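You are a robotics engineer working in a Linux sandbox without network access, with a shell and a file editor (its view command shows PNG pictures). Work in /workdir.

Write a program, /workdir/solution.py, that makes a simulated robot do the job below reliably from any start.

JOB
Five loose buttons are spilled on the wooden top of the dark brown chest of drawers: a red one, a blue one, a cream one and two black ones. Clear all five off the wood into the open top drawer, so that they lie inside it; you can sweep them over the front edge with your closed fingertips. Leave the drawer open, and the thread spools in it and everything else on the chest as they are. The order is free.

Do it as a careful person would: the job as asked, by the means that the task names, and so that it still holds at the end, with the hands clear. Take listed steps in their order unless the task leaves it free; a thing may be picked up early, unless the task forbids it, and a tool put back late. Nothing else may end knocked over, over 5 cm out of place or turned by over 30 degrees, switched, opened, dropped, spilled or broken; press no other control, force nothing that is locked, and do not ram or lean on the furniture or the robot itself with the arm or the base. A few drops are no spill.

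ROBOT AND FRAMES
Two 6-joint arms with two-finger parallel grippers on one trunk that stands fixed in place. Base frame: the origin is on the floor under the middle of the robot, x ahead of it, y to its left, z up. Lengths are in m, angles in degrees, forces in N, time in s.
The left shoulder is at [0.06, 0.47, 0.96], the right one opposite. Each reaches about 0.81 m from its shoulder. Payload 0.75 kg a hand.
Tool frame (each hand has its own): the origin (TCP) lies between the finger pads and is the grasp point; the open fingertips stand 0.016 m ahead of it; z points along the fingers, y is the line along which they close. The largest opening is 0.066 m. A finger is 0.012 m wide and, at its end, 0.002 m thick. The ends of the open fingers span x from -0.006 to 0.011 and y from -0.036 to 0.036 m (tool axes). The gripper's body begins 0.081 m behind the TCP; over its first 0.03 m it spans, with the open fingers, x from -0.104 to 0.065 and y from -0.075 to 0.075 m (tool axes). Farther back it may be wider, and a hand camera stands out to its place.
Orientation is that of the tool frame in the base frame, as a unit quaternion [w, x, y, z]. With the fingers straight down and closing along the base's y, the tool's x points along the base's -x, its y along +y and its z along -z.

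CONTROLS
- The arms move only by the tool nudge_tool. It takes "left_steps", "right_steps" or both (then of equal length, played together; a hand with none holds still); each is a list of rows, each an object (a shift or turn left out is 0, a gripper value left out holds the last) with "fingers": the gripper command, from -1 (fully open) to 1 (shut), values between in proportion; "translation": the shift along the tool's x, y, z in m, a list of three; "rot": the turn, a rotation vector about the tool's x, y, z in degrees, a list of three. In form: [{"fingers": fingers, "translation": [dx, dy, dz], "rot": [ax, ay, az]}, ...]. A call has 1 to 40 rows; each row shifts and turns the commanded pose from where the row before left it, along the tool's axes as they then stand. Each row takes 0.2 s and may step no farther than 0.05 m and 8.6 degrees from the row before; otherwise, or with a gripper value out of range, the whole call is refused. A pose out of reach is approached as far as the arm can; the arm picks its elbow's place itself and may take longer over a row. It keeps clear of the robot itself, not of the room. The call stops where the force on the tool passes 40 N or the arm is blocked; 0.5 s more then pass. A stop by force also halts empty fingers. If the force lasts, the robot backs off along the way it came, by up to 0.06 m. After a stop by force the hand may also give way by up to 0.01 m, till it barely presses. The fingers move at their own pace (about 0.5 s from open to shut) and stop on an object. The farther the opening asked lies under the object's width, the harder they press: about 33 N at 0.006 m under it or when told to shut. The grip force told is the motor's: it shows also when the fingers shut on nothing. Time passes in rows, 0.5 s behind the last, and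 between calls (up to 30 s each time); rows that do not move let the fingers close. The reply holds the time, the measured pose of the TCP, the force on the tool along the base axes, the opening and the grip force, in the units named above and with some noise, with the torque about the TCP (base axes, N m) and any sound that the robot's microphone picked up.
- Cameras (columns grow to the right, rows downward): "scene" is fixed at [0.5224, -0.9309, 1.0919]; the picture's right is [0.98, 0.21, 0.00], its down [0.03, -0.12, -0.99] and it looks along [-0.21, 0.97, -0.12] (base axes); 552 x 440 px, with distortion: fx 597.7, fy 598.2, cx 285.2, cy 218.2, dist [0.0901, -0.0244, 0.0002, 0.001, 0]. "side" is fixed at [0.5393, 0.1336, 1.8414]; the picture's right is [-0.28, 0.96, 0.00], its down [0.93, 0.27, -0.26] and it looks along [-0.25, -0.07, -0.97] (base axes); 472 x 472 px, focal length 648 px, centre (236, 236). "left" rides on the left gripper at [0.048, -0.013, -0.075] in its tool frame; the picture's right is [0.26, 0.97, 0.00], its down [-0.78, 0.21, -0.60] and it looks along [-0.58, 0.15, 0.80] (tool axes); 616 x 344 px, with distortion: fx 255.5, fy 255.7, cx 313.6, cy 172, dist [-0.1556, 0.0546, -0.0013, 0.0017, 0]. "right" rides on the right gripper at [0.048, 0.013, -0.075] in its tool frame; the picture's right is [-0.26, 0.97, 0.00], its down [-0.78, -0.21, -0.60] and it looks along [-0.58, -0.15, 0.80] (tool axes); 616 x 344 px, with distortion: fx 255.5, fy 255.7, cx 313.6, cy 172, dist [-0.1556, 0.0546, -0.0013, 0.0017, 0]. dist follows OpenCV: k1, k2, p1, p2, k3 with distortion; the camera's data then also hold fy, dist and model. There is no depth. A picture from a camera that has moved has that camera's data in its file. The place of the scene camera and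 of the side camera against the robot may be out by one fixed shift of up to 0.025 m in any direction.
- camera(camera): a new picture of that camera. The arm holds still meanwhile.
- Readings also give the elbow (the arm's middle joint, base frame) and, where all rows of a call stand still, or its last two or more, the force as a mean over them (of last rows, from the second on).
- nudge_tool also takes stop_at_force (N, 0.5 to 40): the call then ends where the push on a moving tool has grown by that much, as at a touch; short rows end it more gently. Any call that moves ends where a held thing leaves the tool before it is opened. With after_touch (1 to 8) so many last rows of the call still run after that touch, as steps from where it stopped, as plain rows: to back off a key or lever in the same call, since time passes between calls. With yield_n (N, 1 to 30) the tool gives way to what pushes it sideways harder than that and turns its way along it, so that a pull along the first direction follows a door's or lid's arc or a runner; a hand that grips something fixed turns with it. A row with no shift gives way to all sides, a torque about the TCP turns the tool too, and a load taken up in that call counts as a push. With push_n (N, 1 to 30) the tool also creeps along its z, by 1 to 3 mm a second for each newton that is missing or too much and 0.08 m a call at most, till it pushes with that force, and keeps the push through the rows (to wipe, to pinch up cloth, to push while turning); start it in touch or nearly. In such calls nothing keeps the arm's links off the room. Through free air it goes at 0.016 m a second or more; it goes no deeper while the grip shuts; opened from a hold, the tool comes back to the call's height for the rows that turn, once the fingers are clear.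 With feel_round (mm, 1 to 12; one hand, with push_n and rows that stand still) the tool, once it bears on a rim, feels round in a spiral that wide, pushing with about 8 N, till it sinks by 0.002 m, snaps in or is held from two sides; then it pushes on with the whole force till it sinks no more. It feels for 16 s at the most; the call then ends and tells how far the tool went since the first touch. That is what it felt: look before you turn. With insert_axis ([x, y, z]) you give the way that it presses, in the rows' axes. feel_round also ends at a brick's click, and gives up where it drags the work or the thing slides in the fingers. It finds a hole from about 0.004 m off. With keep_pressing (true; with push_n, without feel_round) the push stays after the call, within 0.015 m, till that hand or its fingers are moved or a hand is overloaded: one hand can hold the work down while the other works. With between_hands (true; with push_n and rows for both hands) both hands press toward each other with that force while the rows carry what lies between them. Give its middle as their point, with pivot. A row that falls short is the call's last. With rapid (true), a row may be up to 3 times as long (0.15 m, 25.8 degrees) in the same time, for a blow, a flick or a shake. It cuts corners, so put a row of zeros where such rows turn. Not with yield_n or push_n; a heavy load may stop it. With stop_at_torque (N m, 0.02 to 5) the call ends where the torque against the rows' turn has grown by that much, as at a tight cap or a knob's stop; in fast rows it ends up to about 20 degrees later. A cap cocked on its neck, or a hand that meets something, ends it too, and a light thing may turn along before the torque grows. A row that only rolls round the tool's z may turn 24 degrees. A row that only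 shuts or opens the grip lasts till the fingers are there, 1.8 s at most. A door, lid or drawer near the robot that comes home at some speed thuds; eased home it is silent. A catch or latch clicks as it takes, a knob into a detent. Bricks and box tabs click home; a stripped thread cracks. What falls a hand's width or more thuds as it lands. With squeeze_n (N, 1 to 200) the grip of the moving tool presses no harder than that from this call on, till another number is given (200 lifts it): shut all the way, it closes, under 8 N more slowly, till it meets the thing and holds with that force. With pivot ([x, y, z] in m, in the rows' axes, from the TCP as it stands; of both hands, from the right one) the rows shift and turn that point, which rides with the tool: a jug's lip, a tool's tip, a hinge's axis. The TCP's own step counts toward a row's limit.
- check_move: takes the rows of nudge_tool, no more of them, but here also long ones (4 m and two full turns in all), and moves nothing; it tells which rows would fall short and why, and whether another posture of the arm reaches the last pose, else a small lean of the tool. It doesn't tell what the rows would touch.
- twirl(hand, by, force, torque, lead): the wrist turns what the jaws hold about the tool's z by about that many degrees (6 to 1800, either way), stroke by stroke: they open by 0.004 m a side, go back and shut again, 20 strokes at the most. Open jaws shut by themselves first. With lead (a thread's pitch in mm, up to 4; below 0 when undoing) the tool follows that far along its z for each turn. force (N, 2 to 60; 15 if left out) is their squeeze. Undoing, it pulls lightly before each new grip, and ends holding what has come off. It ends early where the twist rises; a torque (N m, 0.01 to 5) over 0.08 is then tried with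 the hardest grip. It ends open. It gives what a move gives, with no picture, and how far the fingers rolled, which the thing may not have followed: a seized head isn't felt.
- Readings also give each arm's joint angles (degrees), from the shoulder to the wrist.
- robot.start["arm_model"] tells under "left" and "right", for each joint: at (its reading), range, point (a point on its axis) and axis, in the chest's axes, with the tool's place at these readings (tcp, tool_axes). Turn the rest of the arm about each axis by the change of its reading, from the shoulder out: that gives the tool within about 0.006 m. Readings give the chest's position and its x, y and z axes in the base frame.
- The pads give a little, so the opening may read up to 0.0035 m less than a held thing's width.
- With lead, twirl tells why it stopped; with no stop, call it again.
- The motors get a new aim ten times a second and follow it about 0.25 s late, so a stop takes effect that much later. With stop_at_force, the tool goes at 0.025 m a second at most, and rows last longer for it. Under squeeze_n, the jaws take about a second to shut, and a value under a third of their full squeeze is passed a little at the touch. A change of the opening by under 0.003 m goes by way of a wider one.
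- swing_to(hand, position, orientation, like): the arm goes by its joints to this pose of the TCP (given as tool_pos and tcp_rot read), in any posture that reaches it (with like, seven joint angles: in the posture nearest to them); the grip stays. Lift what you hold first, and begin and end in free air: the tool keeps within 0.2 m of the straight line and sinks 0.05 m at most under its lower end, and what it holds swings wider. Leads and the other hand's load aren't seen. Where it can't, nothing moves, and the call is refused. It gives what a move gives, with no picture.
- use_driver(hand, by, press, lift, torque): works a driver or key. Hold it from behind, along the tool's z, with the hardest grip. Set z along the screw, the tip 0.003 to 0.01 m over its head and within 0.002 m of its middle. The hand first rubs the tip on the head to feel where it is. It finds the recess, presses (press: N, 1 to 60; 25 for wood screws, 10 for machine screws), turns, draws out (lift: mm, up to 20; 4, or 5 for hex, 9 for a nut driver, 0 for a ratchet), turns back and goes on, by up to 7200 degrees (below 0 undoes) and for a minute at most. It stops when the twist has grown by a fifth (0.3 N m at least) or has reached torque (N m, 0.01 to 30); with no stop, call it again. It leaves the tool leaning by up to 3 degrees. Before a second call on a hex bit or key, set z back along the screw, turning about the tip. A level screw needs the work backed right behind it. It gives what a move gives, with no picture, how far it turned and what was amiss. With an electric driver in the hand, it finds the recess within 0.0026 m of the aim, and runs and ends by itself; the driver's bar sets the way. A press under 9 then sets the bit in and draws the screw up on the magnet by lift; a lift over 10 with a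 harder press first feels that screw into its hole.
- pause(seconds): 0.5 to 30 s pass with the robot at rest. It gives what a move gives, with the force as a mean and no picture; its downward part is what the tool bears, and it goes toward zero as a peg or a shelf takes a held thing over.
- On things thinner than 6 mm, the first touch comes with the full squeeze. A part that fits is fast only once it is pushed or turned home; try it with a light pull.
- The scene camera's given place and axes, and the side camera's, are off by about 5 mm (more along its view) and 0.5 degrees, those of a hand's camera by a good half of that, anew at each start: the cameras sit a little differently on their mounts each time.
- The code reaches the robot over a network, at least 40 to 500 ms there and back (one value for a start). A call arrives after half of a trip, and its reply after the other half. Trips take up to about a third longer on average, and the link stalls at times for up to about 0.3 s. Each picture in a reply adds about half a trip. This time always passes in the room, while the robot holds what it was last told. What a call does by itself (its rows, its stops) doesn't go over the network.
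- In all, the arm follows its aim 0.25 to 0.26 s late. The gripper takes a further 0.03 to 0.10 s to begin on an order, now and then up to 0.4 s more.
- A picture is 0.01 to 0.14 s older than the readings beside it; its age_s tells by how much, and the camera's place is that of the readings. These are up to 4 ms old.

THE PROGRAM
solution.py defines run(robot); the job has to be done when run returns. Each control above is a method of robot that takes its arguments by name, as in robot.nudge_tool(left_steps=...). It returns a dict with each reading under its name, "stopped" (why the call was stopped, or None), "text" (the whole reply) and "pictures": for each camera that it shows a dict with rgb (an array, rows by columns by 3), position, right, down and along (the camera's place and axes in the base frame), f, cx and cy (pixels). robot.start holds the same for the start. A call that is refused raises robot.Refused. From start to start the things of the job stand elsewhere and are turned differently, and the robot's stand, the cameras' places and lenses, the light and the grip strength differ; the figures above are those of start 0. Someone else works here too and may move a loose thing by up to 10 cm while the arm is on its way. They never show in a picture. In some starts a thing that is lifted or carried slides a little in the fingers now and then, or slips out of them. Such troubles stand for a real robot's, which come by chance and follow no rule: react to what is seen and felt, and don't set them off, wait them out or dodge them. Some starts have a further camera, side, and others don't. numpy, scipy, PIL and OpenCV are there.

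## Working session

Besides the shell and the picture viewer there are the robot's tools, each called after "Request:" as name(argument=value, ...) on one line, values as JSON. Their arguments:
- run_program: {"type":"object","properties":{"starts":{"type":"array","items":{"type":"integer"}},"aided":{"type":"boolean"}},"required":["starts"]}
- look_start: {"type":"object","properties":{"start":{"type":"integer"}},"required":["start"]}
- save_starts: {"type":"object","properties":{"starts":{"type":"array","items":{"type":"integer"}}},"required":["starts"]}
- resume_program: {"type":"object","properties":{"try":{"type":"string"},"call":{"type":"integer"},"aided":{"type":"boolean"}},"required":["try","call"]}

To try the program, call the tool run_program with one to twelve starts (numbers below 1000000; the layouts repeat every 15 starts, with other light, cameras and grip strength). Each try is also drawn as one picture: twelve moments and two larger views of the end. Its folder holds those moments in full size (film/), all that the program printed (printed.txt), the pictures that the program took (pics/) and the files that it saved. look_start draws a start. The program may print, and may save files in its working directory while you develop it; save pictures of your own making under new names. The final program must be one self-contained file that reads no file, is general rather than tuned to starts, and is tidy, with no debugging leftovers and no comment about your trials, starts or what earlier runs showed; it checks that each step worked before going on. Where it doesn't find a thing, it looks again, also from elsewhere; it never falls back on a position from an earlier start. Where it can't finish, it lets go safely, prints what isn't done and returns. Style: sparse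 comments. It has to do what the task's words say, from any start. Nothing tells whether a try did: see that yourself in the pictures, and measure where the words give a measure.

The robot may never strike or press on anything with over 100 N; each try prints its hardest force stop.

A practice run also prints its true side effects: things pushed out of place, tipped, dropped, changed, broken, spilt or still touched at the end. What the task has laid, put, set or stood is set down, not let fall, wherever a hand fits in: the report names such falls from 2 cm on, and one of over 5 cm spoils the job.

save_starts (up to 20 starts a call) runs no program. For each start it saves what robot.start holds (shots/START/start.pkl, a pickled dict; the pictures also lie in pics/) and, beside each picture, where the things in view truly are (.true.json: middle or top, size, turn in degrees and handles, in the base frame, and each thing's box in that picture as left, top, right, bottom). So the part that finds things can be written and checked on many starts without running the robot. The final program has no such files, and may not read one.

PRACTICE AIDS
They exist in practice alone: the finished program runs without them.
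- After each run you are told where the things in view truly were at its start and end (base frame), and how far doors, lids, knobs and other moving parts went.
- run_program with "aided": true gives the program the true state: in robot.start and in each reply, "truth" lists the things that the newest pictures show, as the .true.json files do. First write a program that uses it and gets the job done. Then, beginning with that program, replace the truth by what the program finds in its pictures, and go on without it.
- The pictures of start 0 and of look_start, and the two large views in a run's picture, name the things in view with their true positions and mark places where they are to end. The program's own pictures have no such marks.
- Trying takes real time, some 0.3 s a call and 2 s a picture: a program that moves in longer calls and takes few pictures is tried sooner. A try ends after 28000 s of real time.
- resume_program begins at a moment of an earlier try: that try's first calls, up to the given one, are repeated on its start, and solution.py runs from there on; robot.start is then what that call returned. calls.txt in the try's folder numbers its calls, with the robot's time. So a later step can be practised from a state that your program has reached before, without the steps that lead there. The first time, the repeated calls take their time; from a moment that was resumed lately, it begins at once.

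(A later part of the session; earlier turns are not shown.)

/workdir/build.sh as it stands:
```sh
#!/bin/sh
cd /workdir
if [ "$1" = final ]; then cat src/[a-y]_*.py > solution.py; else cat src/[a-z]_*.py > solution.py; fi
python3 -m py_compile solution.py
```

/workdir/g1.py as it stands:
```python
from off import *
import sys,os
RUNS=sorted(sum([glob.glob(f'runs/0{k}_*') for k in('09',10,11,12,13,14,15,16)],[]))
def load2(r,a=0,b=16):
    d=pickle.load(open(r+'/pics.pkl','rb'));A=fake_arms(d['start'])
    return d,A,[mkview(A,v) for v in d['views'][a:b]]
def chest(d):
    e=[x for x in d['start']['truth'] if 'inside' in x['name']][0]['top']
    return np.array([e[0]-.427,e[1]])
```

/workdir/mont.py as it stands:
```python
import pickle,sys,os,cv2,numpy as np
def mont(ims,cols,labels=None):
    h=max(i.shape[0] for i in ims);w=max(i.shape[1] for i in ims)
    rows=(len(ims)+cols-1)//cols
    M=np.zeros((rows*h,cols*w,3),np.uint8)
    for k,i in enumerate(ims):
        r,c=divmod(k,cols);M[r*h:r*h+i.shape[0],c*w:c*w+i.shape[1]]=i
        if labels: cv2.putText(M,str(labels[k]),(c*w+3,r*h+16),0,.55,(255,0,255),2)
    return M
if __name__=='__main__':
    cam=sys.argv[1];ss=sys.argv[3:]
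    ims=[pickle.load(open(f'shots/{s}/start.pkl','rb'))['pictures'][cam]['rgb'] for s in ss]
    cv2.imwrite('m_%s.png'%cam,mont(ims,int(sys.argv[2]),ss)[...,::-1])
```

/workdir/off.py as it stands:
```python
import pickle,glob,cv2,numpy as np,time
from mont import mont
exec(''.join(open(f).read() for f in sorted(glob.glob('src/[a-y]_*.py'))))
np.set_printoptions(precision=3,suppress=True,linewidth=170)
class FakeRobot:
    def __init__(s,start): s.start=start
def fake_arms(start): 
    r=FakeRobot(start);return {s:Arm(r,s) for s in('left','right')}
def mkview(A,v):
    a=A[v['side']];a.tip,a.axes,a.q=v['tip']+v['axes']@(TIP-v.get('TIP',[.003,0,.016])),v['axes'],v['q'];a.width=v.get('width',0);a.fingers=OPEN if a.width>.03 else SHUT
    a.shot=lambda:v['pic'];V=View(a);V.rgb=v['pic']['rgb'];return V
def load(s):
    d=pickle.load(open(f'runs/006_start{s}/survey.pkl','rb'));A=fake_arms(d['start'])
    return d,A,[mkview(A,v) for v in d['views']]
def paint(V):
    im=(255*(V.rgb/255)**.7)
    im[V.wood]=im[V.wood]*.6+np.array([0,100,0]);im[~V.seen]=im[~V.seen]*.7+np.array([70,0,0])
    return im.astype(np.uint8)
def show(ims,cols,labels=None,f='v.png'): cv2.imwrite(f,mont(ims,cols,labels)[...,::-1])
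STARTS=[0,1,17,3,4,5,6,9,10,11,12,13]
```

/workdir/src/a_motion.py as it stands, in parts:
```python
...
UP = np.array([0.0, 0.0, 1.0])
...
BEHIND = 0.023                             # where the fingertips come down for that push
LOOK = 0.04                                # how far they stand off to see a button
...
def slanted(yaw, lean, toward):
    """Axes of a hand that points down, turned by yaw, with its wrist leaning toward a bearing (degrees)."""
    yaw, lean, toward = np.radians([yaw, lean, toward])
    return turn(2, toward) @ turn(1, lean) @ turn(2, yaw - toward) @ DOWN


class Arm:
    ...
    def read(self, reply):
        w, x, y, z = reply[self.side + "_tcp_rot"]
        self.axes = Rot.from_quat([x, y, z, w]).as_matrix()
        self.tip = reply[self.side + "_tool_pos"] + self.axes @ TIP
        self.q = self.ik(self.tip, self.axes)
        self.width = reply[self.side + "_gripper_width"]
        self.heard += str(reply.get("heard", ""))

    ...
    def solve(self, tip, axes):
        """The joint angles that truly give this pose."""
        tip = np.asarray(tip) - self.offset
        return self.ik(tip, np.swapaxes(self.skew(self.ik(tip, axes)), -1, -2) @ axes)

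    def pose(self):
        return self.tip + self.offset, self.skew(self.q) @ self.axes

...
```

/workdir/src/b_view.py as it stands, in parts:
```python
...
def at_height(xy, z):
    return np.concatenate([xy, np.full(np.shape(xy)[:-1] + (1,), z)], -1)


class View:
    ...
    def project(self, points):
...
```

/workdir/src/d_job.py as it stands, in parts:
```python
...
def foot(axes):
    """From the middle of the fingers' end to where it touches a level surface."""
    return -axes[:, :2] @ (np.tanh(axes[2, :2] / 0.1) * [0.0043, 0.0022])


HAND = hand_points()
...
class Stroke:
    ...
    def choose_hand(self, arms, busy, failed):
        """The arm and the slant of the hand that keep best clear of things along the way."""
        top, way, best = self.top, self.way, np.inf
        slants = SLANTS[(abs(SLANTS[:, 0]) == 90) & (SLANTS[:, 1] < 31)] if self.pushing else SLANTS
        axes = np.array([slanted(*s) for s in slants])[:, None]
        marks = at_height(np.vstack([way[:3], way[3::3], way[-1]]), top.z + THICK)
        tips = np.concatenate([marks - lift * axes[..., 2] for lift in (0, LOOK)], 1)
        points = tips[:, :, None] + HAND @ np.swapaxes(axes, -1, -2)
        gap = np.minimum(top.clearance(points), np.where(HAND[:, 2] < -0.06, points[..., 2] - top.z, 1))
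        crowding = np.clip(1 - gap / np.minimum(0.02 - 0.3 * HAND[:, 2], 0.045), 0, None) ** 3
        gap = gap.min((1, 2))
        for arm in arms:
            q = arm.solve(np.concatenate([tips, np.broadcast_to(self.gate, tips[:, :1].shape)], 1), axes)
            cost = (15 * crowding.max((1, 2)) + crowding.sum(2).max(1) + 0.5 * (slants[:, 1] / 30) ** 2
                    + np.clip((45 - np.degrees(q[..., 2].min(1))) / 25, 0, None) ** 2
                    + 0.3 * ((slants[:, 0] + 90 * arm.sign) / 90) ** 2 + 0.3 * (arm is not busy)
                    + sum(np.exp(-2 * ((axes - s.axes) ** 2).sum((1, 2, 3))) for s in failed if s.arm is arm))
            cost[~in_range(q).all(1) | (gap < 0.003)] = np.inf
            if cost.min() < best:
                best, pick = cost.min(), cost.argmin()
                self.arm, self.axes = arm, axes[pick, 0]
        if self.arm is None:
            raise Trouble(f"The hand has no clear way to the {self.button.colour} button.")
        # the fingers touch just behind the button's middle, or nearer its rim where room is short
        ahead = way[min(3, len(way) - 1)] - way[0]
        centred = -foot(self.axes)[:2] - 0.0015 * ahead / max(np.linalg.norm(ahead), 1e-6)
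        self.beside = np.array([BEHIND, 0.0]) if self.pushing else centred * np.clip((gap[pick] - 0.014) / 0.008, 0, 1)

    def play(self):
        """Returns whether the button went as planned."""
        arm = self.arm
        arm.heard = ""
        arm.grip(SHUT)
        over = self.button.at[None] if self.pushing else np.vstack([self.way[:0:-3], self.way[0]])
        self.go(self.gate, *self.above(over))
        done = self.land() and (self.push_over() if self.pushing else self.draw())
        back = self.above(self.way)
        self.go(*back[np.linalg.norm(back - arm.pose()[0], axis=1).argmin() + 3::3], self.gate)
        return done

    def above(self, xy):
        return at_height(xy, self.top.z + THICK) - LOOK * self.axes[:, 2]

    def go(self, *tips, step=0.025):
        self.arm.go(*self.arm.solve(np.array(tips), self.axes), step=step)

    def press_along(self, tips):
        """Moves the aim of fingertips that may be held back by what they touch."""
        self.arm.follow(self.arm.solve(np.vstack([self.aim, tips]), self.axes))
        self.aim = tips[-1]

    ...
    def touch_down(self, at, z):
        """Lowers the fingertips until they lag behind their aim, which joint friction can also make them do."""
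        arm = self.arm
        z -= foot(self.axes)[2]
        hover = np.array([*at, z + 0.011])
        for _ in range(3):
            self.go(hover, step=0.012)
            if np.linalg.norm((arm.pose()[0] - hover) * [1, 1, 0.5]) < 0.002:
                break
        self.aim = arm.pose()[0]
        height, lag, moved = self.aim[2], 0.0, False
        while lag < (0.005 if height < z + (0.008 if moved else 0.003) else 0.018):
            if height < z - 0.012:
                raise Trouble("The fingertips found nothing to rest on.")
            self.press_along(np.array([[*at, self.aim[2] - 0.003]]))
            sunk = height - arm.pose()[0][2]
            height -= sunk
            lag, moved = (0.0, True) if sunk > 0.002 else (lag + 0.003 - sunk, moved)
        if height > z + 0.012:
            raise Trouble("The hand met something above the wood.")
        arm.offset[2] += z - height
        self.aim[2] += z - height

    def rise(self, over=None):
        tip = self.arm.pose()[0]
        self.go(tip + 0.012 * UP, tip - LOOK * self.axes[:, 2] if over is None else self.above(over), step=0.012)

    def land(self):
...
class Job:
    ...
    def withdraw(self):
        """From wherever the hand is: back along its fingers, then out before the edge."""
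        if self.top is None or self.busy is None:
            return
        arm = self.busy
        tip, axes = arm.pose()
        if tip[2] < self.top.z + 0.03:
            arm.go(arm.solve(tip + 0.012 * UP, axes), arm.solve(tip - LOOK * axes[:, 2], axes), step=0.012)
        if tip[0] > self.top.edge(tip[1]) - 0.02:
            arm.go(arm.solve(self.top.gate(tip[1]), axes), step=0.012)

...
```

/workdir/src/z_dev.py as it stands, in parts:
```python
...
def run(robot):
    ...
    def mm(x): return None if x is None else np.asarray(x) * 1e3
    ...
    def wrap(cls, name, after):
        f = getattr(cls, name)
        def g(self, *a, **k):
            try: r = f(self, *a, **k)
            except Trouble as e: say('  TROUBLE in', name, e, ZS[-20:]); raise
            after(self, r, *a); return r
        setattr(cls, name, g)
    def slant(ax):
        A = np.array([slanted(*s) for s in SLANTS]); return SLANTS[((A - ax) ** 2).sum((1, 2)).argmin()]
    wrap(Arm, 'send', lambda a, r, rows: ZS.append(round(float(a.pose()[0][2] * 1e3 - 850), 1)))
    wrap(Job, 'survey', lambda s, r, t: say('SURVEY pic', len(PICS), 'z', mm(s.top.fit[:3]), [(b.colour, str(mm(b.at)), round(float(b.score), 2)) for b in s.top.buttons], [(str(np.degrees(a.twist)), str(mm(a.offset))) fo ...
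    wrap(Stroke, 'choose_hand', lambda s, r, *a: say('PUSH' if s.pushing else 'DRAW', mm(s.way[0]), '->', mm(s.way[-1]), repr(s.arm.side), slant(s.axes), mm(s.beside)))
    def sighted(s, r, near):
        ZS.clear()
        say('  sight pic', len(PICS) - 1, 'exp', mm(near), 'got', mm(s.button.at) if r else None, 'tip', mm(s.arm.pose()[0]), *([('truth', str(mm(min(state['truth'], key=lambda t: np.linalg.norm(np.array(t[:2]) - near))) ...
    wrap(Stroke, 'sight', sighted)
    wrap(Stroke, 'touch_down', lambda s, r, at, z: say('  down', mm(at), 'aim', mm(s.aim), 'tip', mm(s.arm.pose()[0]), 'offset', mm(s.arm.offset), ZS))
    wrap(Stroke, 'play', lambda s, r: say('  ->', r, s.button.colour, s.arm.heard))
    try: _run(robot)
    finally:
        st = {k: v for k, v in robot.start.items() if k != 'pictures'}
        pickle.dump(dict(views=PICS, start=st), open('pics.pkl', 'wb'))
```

```bash
cd /workdir; python3 - <<'EOF'
def sub(f,a,b):
    s=open(f).read();assert s.count(a)==1,(f,a,s.count(a));open(f,'w').write(s.replace(a,b))
d='src/d_job.py'
sub(d,'''        crowding = np.clip(1 - gap / np.minimum(0.02 - 0.3 * HAND[:, 2], 0.045), 0, None) ** 3
        gap = gap.min((1, 2))
''','''        crowding = np.clip(1 - gap / np.minimum(0.03 - 0.3 * HAND[:, 2], 0.045), 0, None) ** 3
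''')
sub(d,"(gap < 0.003)]","(gap.min((1, 2)) < 0.003)]")
sub(d,'''        # the fingers touch just behind the button's middle, or nearer its rim where room is short
        ahead = way[min(3, len(way) - 1)] - way[0]
        centred = -foot(self.axes)[:2] - 0.0015 * ahead / max(np.linalg.norm(ahead), 1e-6)
        self.beside = np.array([BEHIND, 0.0]) if self.pushing else centred * np.clip((gap[pick] - 0.014) / 0.008, 0, 1)
''','''        # the fingers touch just behind the button's middle, or toward its near rim where room is short
        room = gap[pick][:, HAND[:, 2] > -0.06].min()
        self.tight = room < 0.025 and not self.pushing
        ahead = way[:4][-1] - way[0]
        centred = -foot(self.axes)[:2] - 0.0015 * ahead / max(np.linalg.norm(ahead), 1e-6)
        self.beside = np.array([BEHIND, 0.0]) if self.pushing else centred * np.interp(room, (0.02, 0.035), (-0.4, 1))
''')
sub(d,'''        hover = np.array([*at, z + 0.011])
        for _ in range(3):
            self.go(hover, step=0.012)
            if np.linalg.norm((arm.pose()[0] - hover) * [1, 1, 0.5]) < 0.002:
                break
''','''        back = self.axes[:, 2] / self.axes[2, 2]
        hover = [*at, z] + 0.011 * back
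        self.go(hover + 0.009 * back, step=0.012)
        for _ in range(3):
            self.go(hover, step=0.012)
            if np.linalg.norm((arm.pose()[0] - hover) * [1, 1, 0.5]) < 0.002:
                break
''')
sub(d,'''            self.press_along(np.array([[*at, self.aim[2] - 0.003]]))
''','''            self.press_along(at_height([at + back[:2] * max(height - z - 0.003, 0)], self.aim[2] - 0.003))
''')
sub(d,'''        tip = self.arm.pose()[0]
        self.go(tip + 0.012 * UP, tip - LOOK * self.axes[:, 2] if over is None else self.above(over), step=0.012)
''','''        tip, back = self.arm.pose()[0], -self.axes[:, 2]
        end = tip + LOOK * back if over is None else self.above(over)
        self.go(tip + 0.012 * (back if self.tight else UP), end, step=0.012)
''')
sub(d,'''        over = self.button.at[None] if self.pushing else np.vstack([self.way[:0:-3], self.way[0]])
        self.go(self.gate, *self.above(over))
''','''        over = self.above(self.way[:1] - self.beside if self.pushing else self.way)
        if self.tight:   # feeling the wood's height first makes the aim at the button truer
            self.go(self.gate, *over[:3:-3], over[:4][-1])
            self.touch_down(self.way[:4][-1], self.top.z)
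            self.rise(self.button.at)
        else:
            self.go(self.gate, *over[:0:-3], over[0])
''')
sub(d,"arm.go(arm.solve(tip + 0.012 * UP, axes), arm.solve(tip - LOOK * axes[:, 2], axes), step=0.012)","arm.go(arm.solve(tip - LOOK * axes[:, 2], axes), step=0.012)")
z='src/z_dev.py'
sub(z,"ZS.append(round(float(a.pose()[0][2] * 1e3 - 850), 1))","ZS.append(a.pose()[0] * 1e3)")
sub(z,"'offset', mm(s.arm.offset), ZS))","'offset', mm(s.arm.offset), ' '.join('%.0f,%.0f,%.0f' % (*(p[:2] - at * 1e3 - s.axes[:2, 2] / s.axes[2, 2] * (p[2] - ZS[-1][2])), p[2] - ZS[-1][2]) for p in ZS[-12:])))")
sub(z,"e, ZS[-20:])","e, [round(float(p[2]), 1) for p in ZS[-20:]])")
sub(z,"mm(s.beside)))","mm(s.beside), 'TIGHT' * bool(s.tight)))")
EOF
./build.sh; OMP_NUM_THREADS=1 python3 g4.py
```

```text
1 sw10(l30,40,210) sw20(l-150,30,210) sw29(l-180,30,190) sw19(l-120,30,210) sw16(l-150,30,210) jar7(r60,40,210) ket8(l0,40,190)
3 sw10(l30,40,210) sw15(l-120,30,210) sw29(l-180,30,190) sw12(l-120,30,190) sw9(l-120,30,210) jar7(r150,35,190) ket8(l0,40,190)
0 sw12(l0,40,190) sw21(l-150,30,210) sw30(l-180,30,170) sw17(l-90,30,230) sw19(l30,40,210) jar0(r60,35,190) ket8(l0,40,190)
10 sw10(l0,40,210) sw21(l-150,30,210) sw27(l-180,30,190) sw20(l-120,30,230) sw19(l30,40,210) jar7(r60,40,210) ket15(l-180,40,130)
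11 sw12(l0,40,190) sw24(l30,40,210) sw29(l-180,30,190) sw20(l-120,30,250) sw17(l60,40,230) jar11(r150,40,210) sw22(l-30,40,190)
13 sw12(l0,40,190) sw24(r30,40,210) sw35(l-30,35,190) sw16(r90,35,210) sw15(r60,40,210) jar11(r30,40,170) ket18(l-30,40,170)
17 sw10(l0,40,210) sw22(l-150,30,210) sw27(l-180,30,190) sw22(l-120,30,230) sw20(l30,40,210) jar12(r-30,40,190) sw22(l-30,40,190)
4 sw10(l30,40,210) sw24(l30,40,210) ket30(l0,40,190) sw20(l-120,30,210) sw20(l30,40,210) jar7(r60,40,210) sw22(l-30,40,190)
5 sw12(l0,40,190) sw24(l30,40,210) sw29(l-180,30,190) sw21(l-120,30,230) sw20(l30,40,210) jar10(r150,40,210) ket20(l-30,35,190)
8 sw12(l0,40,190) sw24(l30,40,210) sw38(l-30,40,190) sw20(l-120,30,250) sw17(l60,40,230) jar7(r60,40,210) sw22(l-30,40,190)
107 sw9(l-180,35,190) sw25(l30,40,210) sw28(l-180,30,190) sw23(l-120,30,250) sw20(l30,40,210) jar11(r120,40,170) sw22(l-30,40,190)
108 sw8(l30,40,190) sw18(l-150,24,210) sw21(l-150,30,210) sw17(l-120,30,210) sw13(l-120,30,230) jar0(r60,35,190) ket8(l0,40,190)
111 sw10(l30,40,210) sw22(l-150,30,230) ket33(l0,40,190) sw19(l-120,30,210) sw13(l-120,30,230) jar0(r60,35,210) sw15(l-180,40,190)
112 sw9(l30,40,210) sw21(l-150,30,230) sw26(l30,40,210) sw18(l-120,30,210) sw20(l30,40,210) jar7(r60,40,210) ket8(l0,40,190)
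114 sw12(l0,40,190) sw21(l-150,30,210) sw29(l-180,30,190) sw22(l-120,30,230) sw19(l30,40,210) jar11(r-30,40,190) ket8(l0,40,190)
116 sw12(l0,40,190) sw24(l30,40,210) sw29(l-180,30,190) sw20(l-30,40,210) sw17(l60,40,230) jar12(r150,40,210) sw22(l-30,40,190)
117 sw10(l0,40,210) sw24(l30,40,210) sw28(l-180,30,190) sw20(l-120,30,230) sw16(l60,40,210) None sw17(l-30,40,210)
119 sw9(l30,40,210) sw24(l30,40,210) sw37(l-30,40,190) sw20(l-120,30,230) sw17(l60,40,230) jar10(r60,40,190) sw13(l-180,35,190)
```

Request:
run_program(starts=[116,131,146,161,176,133], aided=true)

```text
start 116: the program ran to its end; ended at 970 s after 679 calls; force stops 0; side effects: none; picture: runs/012_start116/film.png
truly, at the start (base frame, m): button middle [0.495, 0.019, 0.862], turned -150.0 degrees; top chest drawer inside top [0.427, 0.1, 0.643], turned -90.0 degrees; button middle [0.419, -0.021, 0.862], turned -40.0 degrees; button middle [0.451, 0.184, 0.862], turned -173.0 degrees; button middle [0.608, 0.134, 0.862], turned -79.0 degrees; button middle [0.503, 0.323, 0.862], turned 42.0 degrees; kettle switch middle [0.523, 0.313, 0.898], turned to 0.0 degrees (shut 0.0, open 14.0); kettle lid middle [0.621, 0.365, 1.075], turned to -0.0 degrees (shut 0.0, open 82.0); kettle middle [0.62, 0.337, 0.974], turned -90.0 degrees; kettle base middle [0.62, 0.368, 0.871], turned -90.0 degrees; mug middle [0.68, 0.132, 0.907], turned -90.0 degrees; lid middle [0.65, -0.02, 0.974], turned -90.0 degrees; top chest drawer middle [0.364, 0.1, 0.691], slid to 0.18 (shut 0.0, open 0.343); thread spool middle [0.387, 0.31, 0.665], turned 95.0 degrees; yerba jar middle [0.65, -0.02, 0.919], turned -90.0 degrees
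truly, at the end (base frame, m): button middle [0.394, 0.196, 0.644], turned -116.0 degrees; top chest drawer inside top [0.427, 0.1, 0.643], turned -90.0 degrees; button middle [0.362, 0.03, 0.644], turned -37.0 degrees; button middle [0.376, 0.131, 0.644], turned -163.0 degrees; button middle [0.348, 0.117, 0.644], turned -95.0 degrees; button middle [0.363, 0.41, 0.644], turned 41.0 degrees; kettle switch middle [0.523, 0.313, 0.898], turned to 0.0 degrees (shut 0.0, open 14.0); kettle lid middle [0.621, 0.365, 1.075], turned to -0.0 degrees (shut 0.0, open 82.0); kettle middle [0.62, 0.337, 0.974], turned -90.0 degrees; kettle base middle [0.62, 0.368, 0.871], turned -90.0 degrees
truly, parts that move: kettle switch turns from 0 (shut) to 14 (open) degrees: 0 at the start, 0 to 0 on the way, 0 at the end; kettle lid turns from 0 (shut) to 82 (open) degrees: -0 at the start, -0 to -0 on the way, -0 at the end; top chest drawer slides from 0 (shut) to 343 (open) mm: 180 at the start, 180 to 180 on the way, 180 at the end; desk lamp switch slides from 0 (shut) to 2 (open) mm: -0 at the start, -0 to -0 on the way, -0 at the end
All five buttons are swept into the drawer.

start 131: the program ran to its end; ended at 616 s after 410 calls; force stops 0; side effects: none; picture: runs/012_start131/film.png
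truly, at the start (base frame, m): button middle [0.495, 0.019, 0.862], turned -150.0 degrees; top chest drawer inside top [0.427, 0.1, 0.643], turned -90.0 degrees; button middle [0.419, -0.021, 0.862], turned -40.0 degrees; button middle [0.451, 0.184, 0.862], turned -173.0 degrees; button middle [0.608, 0.134, 0.862], turned -79.0 degrees; button middle [0.503, 0.323, 0.862], turned 42.0 degrees; kettle switch middle [0.524, 0.312, 0.898], turned to 0.0 degrees (shut 0.0, open 14.0); kettle lid middle [0.621, 0.364, 1.075], turned to -0.0 degrees (shut 0.0, open 82.0); kettle middle [0.62, 0.336, 0.974], turned -90.0 degrees; yellow rag middle [0.493, -0.142, 0.863], its own corners [[0.404, -0.07, 0.863], [0.422, -0.227, 0.863], [0.578, -0.212, 0.866], [0.561, -0.056, 0.863]], 100% lying open; kettle base middle [0.62, 0.368, 0.871], turned -90.0 degrees; lid middle [0.65, -0.02, 0.974], turned -90.0 degrees; yerba jar middle [0.65, -0.02, 0.919], turned -90.0 degrees; thread spool middle [0.367, -0.07, 0.665], turned -120.0 degrees; mug middle [0.68, 0.132, 0.907], turned -90.0 degrees; top chest drawer middle [0.364, 0.1, 0.691], slid to 0.18 (shut 0.0, open 0.343)
truly, at the end (base frame, m): button middle [0.317, 0.028, 0.644], turned -44.0 degrees; top chest drawer inside top [0.427, 0.1, 0.643], turned -90.0 degrees; button middle [0.416, 0.014, 0.644], turned -38.0 degrees; button middle [0.36, 0.085, 0.644], turned 89.0 degrees; button middle [0.384, 0.122, 0.644], turned -87.0 degrees; button middle [0.354, 0.402, 0.644], turned 54.0 degrees; kettle switch middle [0.524, 0.312, 0.898], turned to 0.0 degrees (shut 0.0, open 14.0); kettle lid middle [0.621, 0.364, 1.075], turned to -0.0 degrees (shut 0.0, open 82.0); kettle middle [0.62, 0.336, 0.974],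 turned -90.0 degrees; kettle base middle [0.62, 0.368, 0.871], turned -90.0 degrees
truly, parts that move: kettle switch turns from 0 (shut) to 14 (open) degrees: 0 at the start, 0 to 0 on the way, 0 at the end; kettle lid turns from 0 (shut) to 82 (open) degrees: -0 at the start, -0 to -0 on the way, -0 at the end; top chest drawer slides from 0 (shut) to 343 (open) mm: 180 at the start, 180 to 180 on the way, 180 at the end; desk lamp switch slides from 0 (shut) to 2 (open) mm: -0 at the start, -0 to -0 on the way, -0 at the end
All five buttons are swept into the drawer.

start 146: the program ran to its end; ended at 574 s after 413 calls; force stops 0; side effects: none; picture: runs/012_start146/film.png
truly, at the start (base frame, m): button middle [0.495, 0.019, 0.862], turned -150.0 degrees; top chest drawer inside top [0.427, 0.1, 0.643], turned -90.0 degrees; button middle [0.419, -0.021, 0.862], turned -40.0 degrees; button middle [0.451, 0.184, 0.862], turned -173.0 degrees; button middle [0.608, 0.134, 0.862], turned -79.0 degrees; button middle [0.503, 0.323, 0.862], turned 42.0 degrees; kettle switch middle [0.524, 0.312, 0.898], turned to 0.0 degrees (shut 0.0, open 14.0); kettle lid middle [0.621, 0.364, 1.075], turned to -0.0 degrees (shut 0.0, open 82.0); kettle middle [0.62, 0.336, 0.974], turned -90.0 degrees; kettle base middle [0.62, 0.368, 0.871], turned -90.0 degrees; mug middle [0.68, 0.132, 0.907], turned -90.0 degrees; thread spool middle [0.387, 0.31, 0.665], turned 95.0 degrees; lid middle [0.65, -0.02, 0.974], turned -90.0 degrees; top chest drawer middle [0.364, 0.1, 0.691], slid to 0.18 (shut 0.0, open 0.343)
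truly, at the end (base frame, m): button middle [0.256, 0.061, 0.653], turned -48.0 degrees; top chest drawer inside top [0.427, 0.1, 0.643], turned -90.0 degrees; button middle [0.436, 0.008, 0.644], turned -143.0 degrees; button middle [0.505, 0.104, 0.644], turned -170.0 degrees; button middle [0.381, 0.144, 0.654], turned -129.0 degrees; button middle [0.386, 0.39, 0.644], turned 35.0 degrees; kettle switch middle [0.524, 0.312, 0.898], turned to 0.0 degrees (shut 0.0, open 14.0); kettle lid middle [0.621, 0.364, 1.075], turned to -0.0 degrees (shut 0.0, open 82.0); kettle middle [0.62, 0.336, 0.974], turned -90.0 degrees; kettle base middle [0.62, 0.368, 0.871], turned -90.0 degrees
truly, parts that move: kettle switch turns from 0 (shut) to 14 (open) degrees: 0 at the start, 0 to 0 on the way, 0 at the end; kettle lid turns from 0 (shut) to 82 (open) degrees: -0 at the start, -0 to -0 on the way, -0 at the end; top chest drawer slides from 0 (shut) to 343 (open) mm: 180 at the start, 180 to 180 on the way, 180 at the end; desk lamp switch slides from 0 (shut) to 2 (open) mm: -0 at the start, -0 to -0 on the way, -0 at the end
All five buttons are swept into the drawer.

start 161: the program ran to its end; ended at 306 s after 240 calls; force stops 0; side effects: none; picture: runs/012_start161/film.png
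truly, at the start (base frame, m): button middle [0.495, 0.019, 0.862], turned -150.0 degrees; button middle [0.419, -0.021, 0.862], turned -40.0 degrees; button middle [0.451, 0.184, 0.862], turned -173.0 degrees; button middle [0.608, 0.134, 0.862], turned -79.0 degrees; button middle [0.503, 0.323, 0.862], turned 42.0 degrees; kettle switch middle [0.524, 0.312, 0.898], turned to 0.0 degrees (shut 0.0, open 14.0); kettle lid middle [0.621, 0.364, 1.075], turned to -0.0 degrees (shut 0.0, open 82.0); kettle middle [0.62, 0.336, 0.974], turned -90.0 degrees; kettle base middle [0.62, 0.368, 0.871], turned -90.0 degrees; mug middle [0.68, 0.132, 0.907], turned -90.0 degrees; lid middle [0.65, -0.02, 0.974], turned -90.0 degrees; top chest drawer middle [0.364, 0.1, 0.691], slid to 0.18 (shut 0.0, open 0.343); thread spool middle [0.387, 0.31, 0.665], turned 95.0 degrees; yerba jar middle [0.65, -0.02, 0.919], turned -90.0 degrees; kettle base cord middle [0.786, 0.228, 0.883]; thread spool middle [0.457, 0.04, 0.665], turned 78.0 degrees
truly, at the end (base frame, m): button middle [0.286, 0.042, 0.644], turned -46.0 degrees; top chest drawer inside top [0.427, 0.1, 0.643], turned -90.0 degrees; button middle [0.421, 0.023, 0.644], turned -137.0 degrees; button middle [0.385, 0.14, 0.644], turned -8.0 degrees; button middle [0.478, 0.075, 0.644], turned -160.0 degrees; button middle [0.361, 0.389, 0.644], turned 44.0 degrees; kettle switch middle [0.524, 0.312, 0.898], turned to 0.0 degrees (shut 0.0, open 14.0); kettle lid middle [0.621, 0.364, 1.075], turned to -0.0 degrees (shut 0.0, open 82.0); kettle middle [0.62, 0.336, 0.974], turned -90.0 degrees; kettle base middle [0.62, 0.368, 0.871], turned -90.0 degrees
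truly, parts that move: kettle switch turns from 0 (shut) to 14 (open) degrees: 0 at the start, 0 to 0.2 on the way, 0 at the end; kettle lid turns from 0 (shut) to 82 (open) degrees: -0 at the start, -0 to -0 on the way, -0 at the end; top chest drawer slides from 0 (shut) to 343 (open) mm: 180 at the start, 180 to 180 on the way, 180 at the end; desk lamp switch slides from 0 (shut) to 2 (open) mm: -0 at the start, -0 to -0 on the way, -0 at the end
All five buttons are swept into the drawer.

start 176: the program ran to its end; ended at 681 s after 500 calls; force stops 0; side effects: none; picture: runs/012_start176/film.png
truly, at the start (base frame, m): button middle [0.495, 0.019, 0.862], turned -150.0 degrees; top chest drawer inside top [0.427, 0.1, 0.643], turned -90.0 degrees; button middle [0.419, -0.021, 0.862], turned -40.0 degrees; button middle [0.451, 0.184, 0.862], turned -173.0 degrees; button middle [0.608, 0.134, 0.862], turned -79.0 degrees; button middle [0.503, 0.323, 0.862], turned 42.0 degrees; kettle switch middle [0.524, 0.312, 0.898], turned to 0.0 degrees (shut 0.0, open 14.0); kettle lid middle [0.621, 0.364, 1.075], turned to -0.0 degrees (shut 0.0, open 82.0); kettle middle [0.62, 0.336, 0.974], turned -90.0 degrees; kettle base middle [0.62, 0.368, 0.871], turned -90.0 degrees; yellow rag middle [0.493, -0.142, 0.863], its own corners [[0.404, -0.07, 0.863], [0.422, -0.227, 0.863], [0.578, -0.212, 0.866], [0.561, -0.056, 0.863]], 100% lying open; mug middle [0.68, 0.132, 0.907], turned -90.0 degrees; lid middle [0.65, -0.02, 0.974], turned -90.0 degrees; yerba jar middle [0.65, -0.02, 0.919], turned -90.0 degrees; top chest drawer middle [0.364, 0.1, 0.691], slid to 0.18 (shut 0.0, open 0.343); thread spool middle [0.387, 0.31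, 0.665], turned 95.0 degrees
truly, at the end (base frame, m): button middle [0.462, 0.106, 0.644], turned 174.0 degrees; top chest drawer inside top [0.427, 0.1, 0.643], turned -90.0 degrees; button middle [0.386, 0.034, 0.644], turned -38.0 degrees; button middle [0.368, 0.106, 0.644], turned -175.0 degrees; button middle [0.353, 0.045, 0.644], turned -34.0 degrees; button middle [0.514, 0.326, 0.862], turned 42.0 degrees; kettle switch middle [0.526, 0.311, 0.898], turned to -0.0 degrees (shut 0.0, open 14.0); kettle lid middle [0.622, 0.365, 1.075], turned to -0.0 degrees (shut 0.0, open 82.0); kettle middle [0.622, 0.337, 0.974], turned -89.0 degrees; kettle base middle [0.62, 0.368, 0.871], turned -90.0 degrees
truly, parts that move: kettle switch turns from 0 (shut) to 14 (open) degrees: 0 at the start, 0 to 14 on the way, -0 at the end; kettle lid turns from 0 (shut) to 82 (open) degrees: -0 at the start, -0 to -0 on the way, -0 at the end; top chest drawer slides from 0 (shut) to 343 (open) mm: 180 at the start, 180 to 180 on the way, 180 at the end; desk lamp switch slides from 0 (shut) to 2 (open) mm: -0 at the start, -0 to -0 on the way, -0 at the end
Not done: still on the wood: black

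start 133: the program ran to its end; ended at 402 s after 286 calls; force stops 0; side effects: none; picture: runs/012_start133/film.png
truly, at the start (base frame, m): button middle [0.516, -0.15, 0.862], turned 109.0 degrees; top chest drawer inside top [0.427, -0.15, 0.643], turned -90.0 degrees; button middle [0.603, -0.202, 0.862], turned 76.0 degrees; button middle [0.455, -0.211, 0.862], turned 19.0 degrees; button middle [0.598, -0.112, 0.862], turned -95.0 degrees; button middle [0.491, 0.055, 0.862], turned 85.0 degrees; kettle switch middle [0.523, 0.062, 0.898], turned to 0.0 degrees (shut 0.0, open 14.0); yellow rag middle [0.493, -0.392, 0.863], its own corners [[0.404, -0.32, 0.863], [0.422, -0.477, 0.863], [0.577, -0.462, 0.866], [0.561, -0.306, 0.863]], 100% lying open; lid middle [0.65, -0.27, 0.974], turned -90.0 degrees; yerba jar middle [0.65, -0.27, 0.919], turned -90.0 degrees; kettle lid middle [0.621, 0.114, 1.075], turned to -0.0 degrees (shut 0.0, open 82.0); kettle middle [0.62, 0.086, 0.974], turned -90.0 degrees; top chest drawer middle [0.364, -0.15, 0.691], slid to 0.18 (shut 0.0, open 0.343); mug middle [0.68, -0.118, 0.907], turned -90.0 degrees; kettle base middle [0.62, 0.118, 0.871], turned -90.0 degrees; thread spool middle [0.387, 0.06, 0.665], turned 95.0 degrees
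truly, at the end (base frame, m): button middle [0.45, -0.152, 0.644], turned 117.0 degrees; top chest drawer inside top [0.427, -0.15, 0.643], turned -90.0 degrees; button middle [0.34, -0.135, 0.644], turned 133.0 degrees; button middle [0.364, -0.206, 0.644], turned 162.0 degrees; button middle [0.317, -0.136, 0.644], turned -99.0 degrees; button middle [0.288, -0.044, 0.644], turned 93.0 degrees; yellow rag middle [0.493, -0.392, 0.863], its own corners [[0.404, -0.32, 0.863], [0.422, -0.477, 0.863], [0.577, -0.462, 0.866], [0.561, -0.306, 0.863]], 100% lying open
truly, parts that move: kettle switch turns from 0 (shut) to 14 (open) degrees: 0 at the start, 0 to 0 on the way, 0 at the end; kettle lid turns from 0 (shut) to 82 (open) degrees: -0 at the start, -0 to -0 on the way, -0 at the end; top chest drawer slides from 0 (shut) to 343 (open) mm: 180 at the start, 180 to 180 on the way, 180 at the end
All five buttons are swept into the drawer.
```

```bash
cd /workdir; grep -A11 -E "TIGHT" runs/012_start176/log.txt | grep -v SURVEY | sed "s/('truth', '/T/; s/')//; s/aim \[[^]]*\]//" | cut -c1-210 | head -50; for s in 116 131 146 161 176 133; do echo -n "$s: "; grep -E "^(DRAW|PUSH|  ->|  TROUBLE|SURVEY)" runs/012_start$s/log.txt | awk '/^SURVEY/{printf "S "} /^DRAW/{printf (/TIGHT/?"t":"D")} /^PUSH/{printf "P"} /^  ->/{printf "%s ", substr($2,1,1)} END{print ""}'; done
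```

```text
DRAW [499.3 324.6] -> [405. 400.] 'left' [  0.  40. 190.] [-1.8 -0.4] TIGHT
  down [474. 338.]  tip [475.4 337.2 862.2] offset [-1.2  0.2  0.8] -50,-269,37 -63,-271,68 7,3,38 2,0,22 2,-0,14 2,1,11 1,0,7 2,0,5 2,0,2 1,-1,0 1,-1,0 1,-1,0
  sight pic 36 exp [499.3 324.6] got [493.7 322.5] tip [473.2 319.9 895.3] T[503. 323. 862.]
  down [491.9 322.1]  tip [494.7 322.1 866.2] offset [-1.2  0.2  2. ] 1,-0,21 0,2,11 -1,-1,11 3,1,10 3,2,7 2,2,4 2,0,1 3,-0,0 3,-0,0
  sight pic 37 exp [493.7 322.5] got [497.  322.6] tip [494.7 322.1 866.2] T[506. 322. 862.]
  sight pic 38 exp [455.7 344.8] got None tip [453.8 344.4 863.6] T[508. 323. 862.]
  sight pic 39 exp [455.7 344.8] got None tip [428.3 340.4 895.7] T[508. 323. 862.]
  -> False black 
DRAW [606.4 134.1] -> [405.  85.] 'left' [-120.   35.  190.] [4.8 2.4] 
  sight pic 50 exp [606.4 134.1] got [605.9 139.5] tip [576.9 124.7 883.4] T[608. 134. 862.]
  down [610.7 141.9]  tip [612.6 141.5 865.8] offset [-1.3  0.2  0.1] 2,-0,21 1,0,13 2,1,9 1,1,6 0,-0,3 1,-0,0 2,-1,-0 2,-0,0
--
DRAW [503.6 323.1] -> [405. 400.] 'left' [ 30.  40. 210.] [-1.7 -0.3] TIGHT
  down [478.6 338.2]  tip [480.1 337.9 862. ] offset [-1.3  0.2  1.4] -57,-231,39 -75,-224,69 8,4,39 2,1,23 2,1,14 4,1,12 3,0,9 2,0,5 3,1,3 1,-0,0 1,-0,0 1,-0,0
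  sight pic 61 exp [503.6 323.1] got [499.7 319.7] tip [480.5 309.1 893. ] T[508. 323. 862.]
  down [498.  319.4]  tip [501.6 317.8 866. ] offset [-1.3  0.2  2.3] 1,3,21 1,-0,13 -1,-0,9 3,0,8 3,-1,5 1,-1,2 2,-1,1 3,-2,0 4,-2,0
  sight pic 62 exp [499.7 319.7] got [501.  319.9] tip [501.6 317.8 866. ] T[510. 323. 862.]
  sight pic 63 exp [461.  339.8] got None tip [459.3 339.4 863.3] T[510. 325. 862.]
  sight pic 64 exp [461.  339.8] got None tip [435.7 325.6 894.8] T[510. 325. 862.]
  -> False black 
DRAW [506. 326.] -> [405. 400.] 'left' [ 30.  40. 210.] [-1.7 -0.4] TIGHT
  down [479.1 338. ]  tip [480.5 337.6 862. ] offset [-1.2  0.2  1.1] -58,-718,221 -58,227,224 -2,-4,28 0,1,21 4,1,15 -0,2,10 2,2,8 1,1,4 1,0,2 1,-0,0 1,-0,0 1,-0,0
  sight pic 75 exp [506. 326.] got [501.4 321.9] tip [481.9 312.  892.2] T[510. 325. 862.]
  down [499.8 321.5]  tip [502.2 321.2 866. ] offset [-1.2  0.2  2.2] 3,1,22 2,1,13 -1,0,7 2,2,6 2,1,4 0,1,0 2,-0,0 2,-0,0
  sight pic 76 exp [501.4 321.9] got [503.1 322. ] tip [502.2 321.2 866. ] T[511. 325. 862.]
  sight pic 77 exp [458.1 342.3] got None tip [456.4 341.9 863.3] T[514. 326. 862.]
  sight pic 78 exp [458.1 342.3] got None tip [430.7 330.6 892.9] T[514. 326. 862.]
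  -> False black 
DRAW [510.2 327.2] -> [405. 400.] 'left' [-150.   40.  210.] [-1.7 -0.4] TIGHT
  down [482.6 338.7]  tip [482.8 339.5 862. ] offset [-1.3  0.2 -1.1] -63,-721,219 -60,227,224 -38,15,28 -4,-5,27 1,-0,19 2,-0,14 0,1,10 -2,1,6 -2,1,2 -1,1,-0 0,1,0 0,1,0
  sight pic 89 exp [510.2 327.2] got [511.5 331.5] tip [484.  314.8 887.2] T[514. 326. 862.]
  down [509.8 331.1]  tip [506.1 329.6 866. ] offset [-1.3  0.2 -6.4] 1,-1,19 -1,-1,8 -10,-2,1 -4,-1,0 -4,-1,0
  sight pic 90 exp [511.5 331.5] got [509.  330.7] tip [506.1 329.6 866. ] T[514. 326. 862.]
  sight pic 91 exp [462.4 349.4] got None tip [460.7 349.  864.5] T[514. 326. 862.]
  sight pic 92 exp [462.4 349.4] got None tip [435.5 337.6 894.1] T[514. 326. 862.]
  -> False black click
DRAW [510.8 326. ] -> [405. 400.] 'left' [-150.   40.  210.] [-1.7 -0.4] TIGHT
  down [485.2 337.4]  tip [485.9 336.1 862. ] offset [-1.3  0.2 -0.9] -64,-719,221 -67,228,223 -47,15,27 -8,-7,26 2,0,21 0,0,11 0,0,9 -1,-1,5 -1,-1,2 -1,-1,0 1,-1,0 1,-1,0
  sight pic 103 exp [510.8 326. ] got [511.4 330.9] tip [487.5 311.3 894.7] T[514. 326. 862.]
  down [509.7 330.5]  tip [506.9 326.5 866. ] offset [-1.3  0.2 -5.6] -6,-0,13 -2,-1,7 -3,-2,4 -5,-2,1 -4,-3,0 -3,-4,0
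  sight pic 104 exp [511.4 330.9] got [509.2 330.4] tip [506.9 326.5 866. ] T[514. 326. 862.]
  sight pic 105 exp [467.4 346.7] got None tip [465.7 346.3 862.3] T[514. 326. 862.]
  sight pic 106 exp [467.4 346.7] got None tip [441.5 331.8 894.6] T[514. 326. 862.]
  -> False black 
116: S DT PT DT PT DT PT tF S DT PT tT DF S tT DF S tF S tF S tF S tF S tF S tF S DT PT S 
131: S DF S DT PT DT DT PT tT DF S DF S DT PT DT PT DT PT S 
146: S DT PT DF S DT PT tT DF S DT PT DT PT DT PT S 
161: S DT PT DT PT DT PT tT PT DT PT S 
176: S DT PT DT PT DT PT tF S DT DT PT tF S tF S tF S tF S S S 
133: S DT PT tF S DT PT DT PT DF S DT PT DT PT S 
```

```bash
cd /workdir; cat > g6.py <<'EOF'
from off import *
import re,sys
def nums(s): return np.array([float(x) for x in re.findall(r'-?\d+\.?\d*',s)])
only=sys.argv[1]=='bad'
for r in sorted(sum([glob.glob(f'runs/{p}_*') for p in sys.argv[2:]],[])):
    L=open(r+'/log.txt').read().split('\n');cur=None
    for l in L:
        if l.startswith('DRAW'):
            n=nums(l);cur=dict(sl=n[4:7],arm=l.split("'")[1][0]+('T' if 'TIGHT' in l else ''),d=(n[2:4]-n[:2])/np.linalg.norm(n[2:4]-n[:2]),out=[],down=False,at=n[:2])
            cur['foot']=foot(slanted(*cur['sl']))[:2]*1e3
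        elif l.startswith('PUSH'): cur=None
        elif cur and l.startswith('  down'): cur['down']=True;cur['out'].append('v%.0f'%(nums(l)[10]))
        elif cur and l.startswith('  sight'):
            n=nums(l)
            if 'None' in l: cur['out'].append('LOST#%d z%.0f d%.0f'%(n[0],n[5],np.linalg.norm(n[6:8]-n[1:3]) if len(n)>6 else -1));continue
            if n[7]>875: cur['out'].append('L');continue
            e=n[5:7]+cur['foot']-n[3:5];d=cur['d'];cur['out'].append('(%+.0f,%+.0f)'%(e@d,e@[-d[1],d[0]]))
        elif cur and l.startswith('  ->'):
            s=' '.join(cur['out'])
            if not only or 'LOST' in s or s.count('v')>1+('T' in cur['arm']): print(r[14:],cur['arm'],cur['at'].astype(int),cur['sl'].astype(int),s)
EOF
python3 g6.py bad 011 012 | grep -v "^176 lT"
```

```text
107 l [527 159] [-120   18  190] L v-2 LOST#38 z865 d5 L v-1 (+3,+0) (+3,-0) (+4,-1) (+4,-1)
108 r [529 -29] [120  24 230] LOST#31 z880 d5
108 r [567 -72] [ 30  35 190] LOST#42 z874 d52
108 r [602 -34] [120  40 210] (+16,+23) v-1 LOST#54 z863 d15 L v-1 (-1,+1) (-2,-1) (-2,-1) (-1,-1) (-1,-1)
111 l [441 308] [-90  18 190] L v4 LOST#22 z868 d11 L v4 (-1,+1) (-0,+1)
111 r [551 -65] [150  35 210] L v-6 LOST#41 z869 d6 L v-6 (+2,+1) (+2,+1) (+2,+2) LOST#46 z867 d9 L
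114 l [451 155] [-90   6 110] LOST#16 z898 d56
114 r [564 -63] [150  35 210] L v-7 LOST#53 z865 d11 L v-7 LOST#55 z865 d12 L v-7 LOST#57 z865 d13
114 r [565 -56] [ 30  35 170] LOST#68 z883 d11
114 r [564 -56] [120  35 170] LOST#79 z878 d11
114 r [564 -58] [ 60  35 210] L v-6 (-8,-3) L v-6 (-2,+1) (-1,+1) (-1,-0) (-1,-1)
116 l [607 135] [-120   35  190] L v0 LOST#41 z866 d7 L v1 LOST#43 z866 d8 L v1 (-1,+3) (-0,+3) (-0,+4) (-0,+3) (+1,+3)
117 l [482 170] [-90   6  90] L v-5 LOST#17 z861 d11 L v-0 LOST#19 z861 d14 L v-1 LOST#21 z861 d5
117 l [526 109] [-90  12 130] L v-7 (-1,+2) LOST#50 z858 d31 LOST#51 z896 d31
117 l [519 108] [-150   12  170] L v-6 LOST#68 z862 d3 L v-6 (+2,+0) (+2,-0) (+2,-1)
119 l [509 208] [-90  18 210] L v3 LOST#46 z865 d8 L v3 (+0,+2) (+1,+2) (+2,+2)
116 lT [501 325] [  0  40 190] v1 L v2 (+1,+4) LOST#35 z863 d56 LOST#36 z896 d56
116 l [608 135] [-120   35  190] L v1 LOST#48 z866 d7 L v0 (+1,+2) (+2,+1) (+1,+2) (+4,+1) (+4,+1)
116 l [451 347] [-90  24 170] LOST#60 z895 d62
116 l [452 351] [-180   18  190] LOST#74 z896 d45
116 lT [492 334] [  0  40 190] v1 L v1 (+1,+3) LOST#87 z863 d62 LOST#88 z896 d62
116 lT [493 335] [  0  40 190] v1 L v1 (+1,+3) LOST#101 z863 d69 LOST#102 z896 d69
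116 lT [499 336] [  0  40 210] v2 L v3 (+2,+4) LOST#115 z864 d59 LOST#116 z894 d59
116 lT [501 343] [-30  40 190] v1 L v2 (+5,+1) LOST#129 z863 d64 LOST#130 z895 d64
116 lT [506 345] [-30  40 190] v1 L v2 (+5,-0) LOST#143 z864 d64 LOST#144 z895 d64
116 lT [510 345] [-30  40 190] v1 L v2 (+3,+1) LOST#157 z863 d28 LOST#158 z896 d28
131 r [417 -18] [ 90  12 230] L v-3 LOST#17 z863 d4 L v-3 LOST#19 z863 d3 L v-3 (-3,+6)
131 l [428 382] [-90  12 150] LOST#50 z899 d55
131 l [467 345] [-180   30  210] L v-1 LOST#62 z864 d10 L v-1 LOST#64 z864 d6 L v-2 LOST#66 z864 d4
133 rT [493  57] [ 30  40 210] v-6 L v-5 (+3,-1) (+5,-2) LOST#24 z859 d46 LOST#25 z885 d46
133 r [ 601 -108] [150  30 210] LOST#48 z898 d93
146 l [449 185] [-90   6 110] LOST#23 z894 d71
146 lT [502 324] [ 30  40 210] v3 L v6 LOST#43 z868 d9 L v4 (+1,+1) (+15,+7)
146 l [462 342] [-180   24  170] L v0 LOST#48 z867 d4 L v0 LOST#50 z867 d4 L v0 LOST#52 z867 d5
146 l [518 191] [-90  18 210] L v3 LOST#64 z866 d6 L v3 LOST#66 z866 d6 L v3 (+0,+2) (+0,+2) (+2,+1) (+2,+1)
146 l [606 134] [-120   35  190] L v2 LOST#75 z868 d5 L v2 LOST#77 z868 d4 L v2 (+1,+2) (+2,+2) (+2,+2) (+3,+1) (+2,+2)
161 lT [499 323] [  0  40 190] v4 L v8 LOST#33 z870 d13 L v5 (+0,+1) (+2,+2) (+2,+2) (+3,+2)
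176 r [414 -19] [ 90  12 230] L v-6 (+3,-3) L v-2 (-3,+1) LOST#20 z864 d6 L
176 l [606 134] [-120   35  190] L v0 (+0,+2) LOST#52 z866 d5 L
```

```bash
cd /workdir; cat > g9.py <<'EOF'
from g1 import *
import sys
ims=[];lab=[]
for a in sys.argv[1:]:
    r,i=a.split('#');i=int(i);d=pickle.load(open(f'runs/{r[:3]}_start{r[4:]}/pics.pkl','rb'));A=fake_arms(d['start'])
    for v in d['views'][:i]:
        if v['width']<.03 and v['side']==d['views'][i]['side']: mkview(A,v)
    v=d['views'][i];arm=A[v['side']];arm.twist,arm.offset=v['twist'],v['offset'];V=mkview(A,v)
    raw=(255*(V.rgb/255)**.7).astype(np.uint8);c=V.project(arm.pose()[0]).astype(int)
    sl=np.s_[c[1]-50:c[1]+30,c[0]-50:c[0]+50]
    ims.append(cv2.resize(np.hstack([raw[sl],paint(V)[sl]]),None,fx=3,fy=3,interpolation=cv2.INTER_CUBIC));lab.append(a)
show(ims,3,lab)
EOF
python3 g9.py 011_107#38 011_108#31 011_111#22 011_114#53 011_114#68 011_117#17 012_131#17 012_146#48 012_131#62 012_146#64 012_176#37 012_116#34
```

```text
(no output)
```

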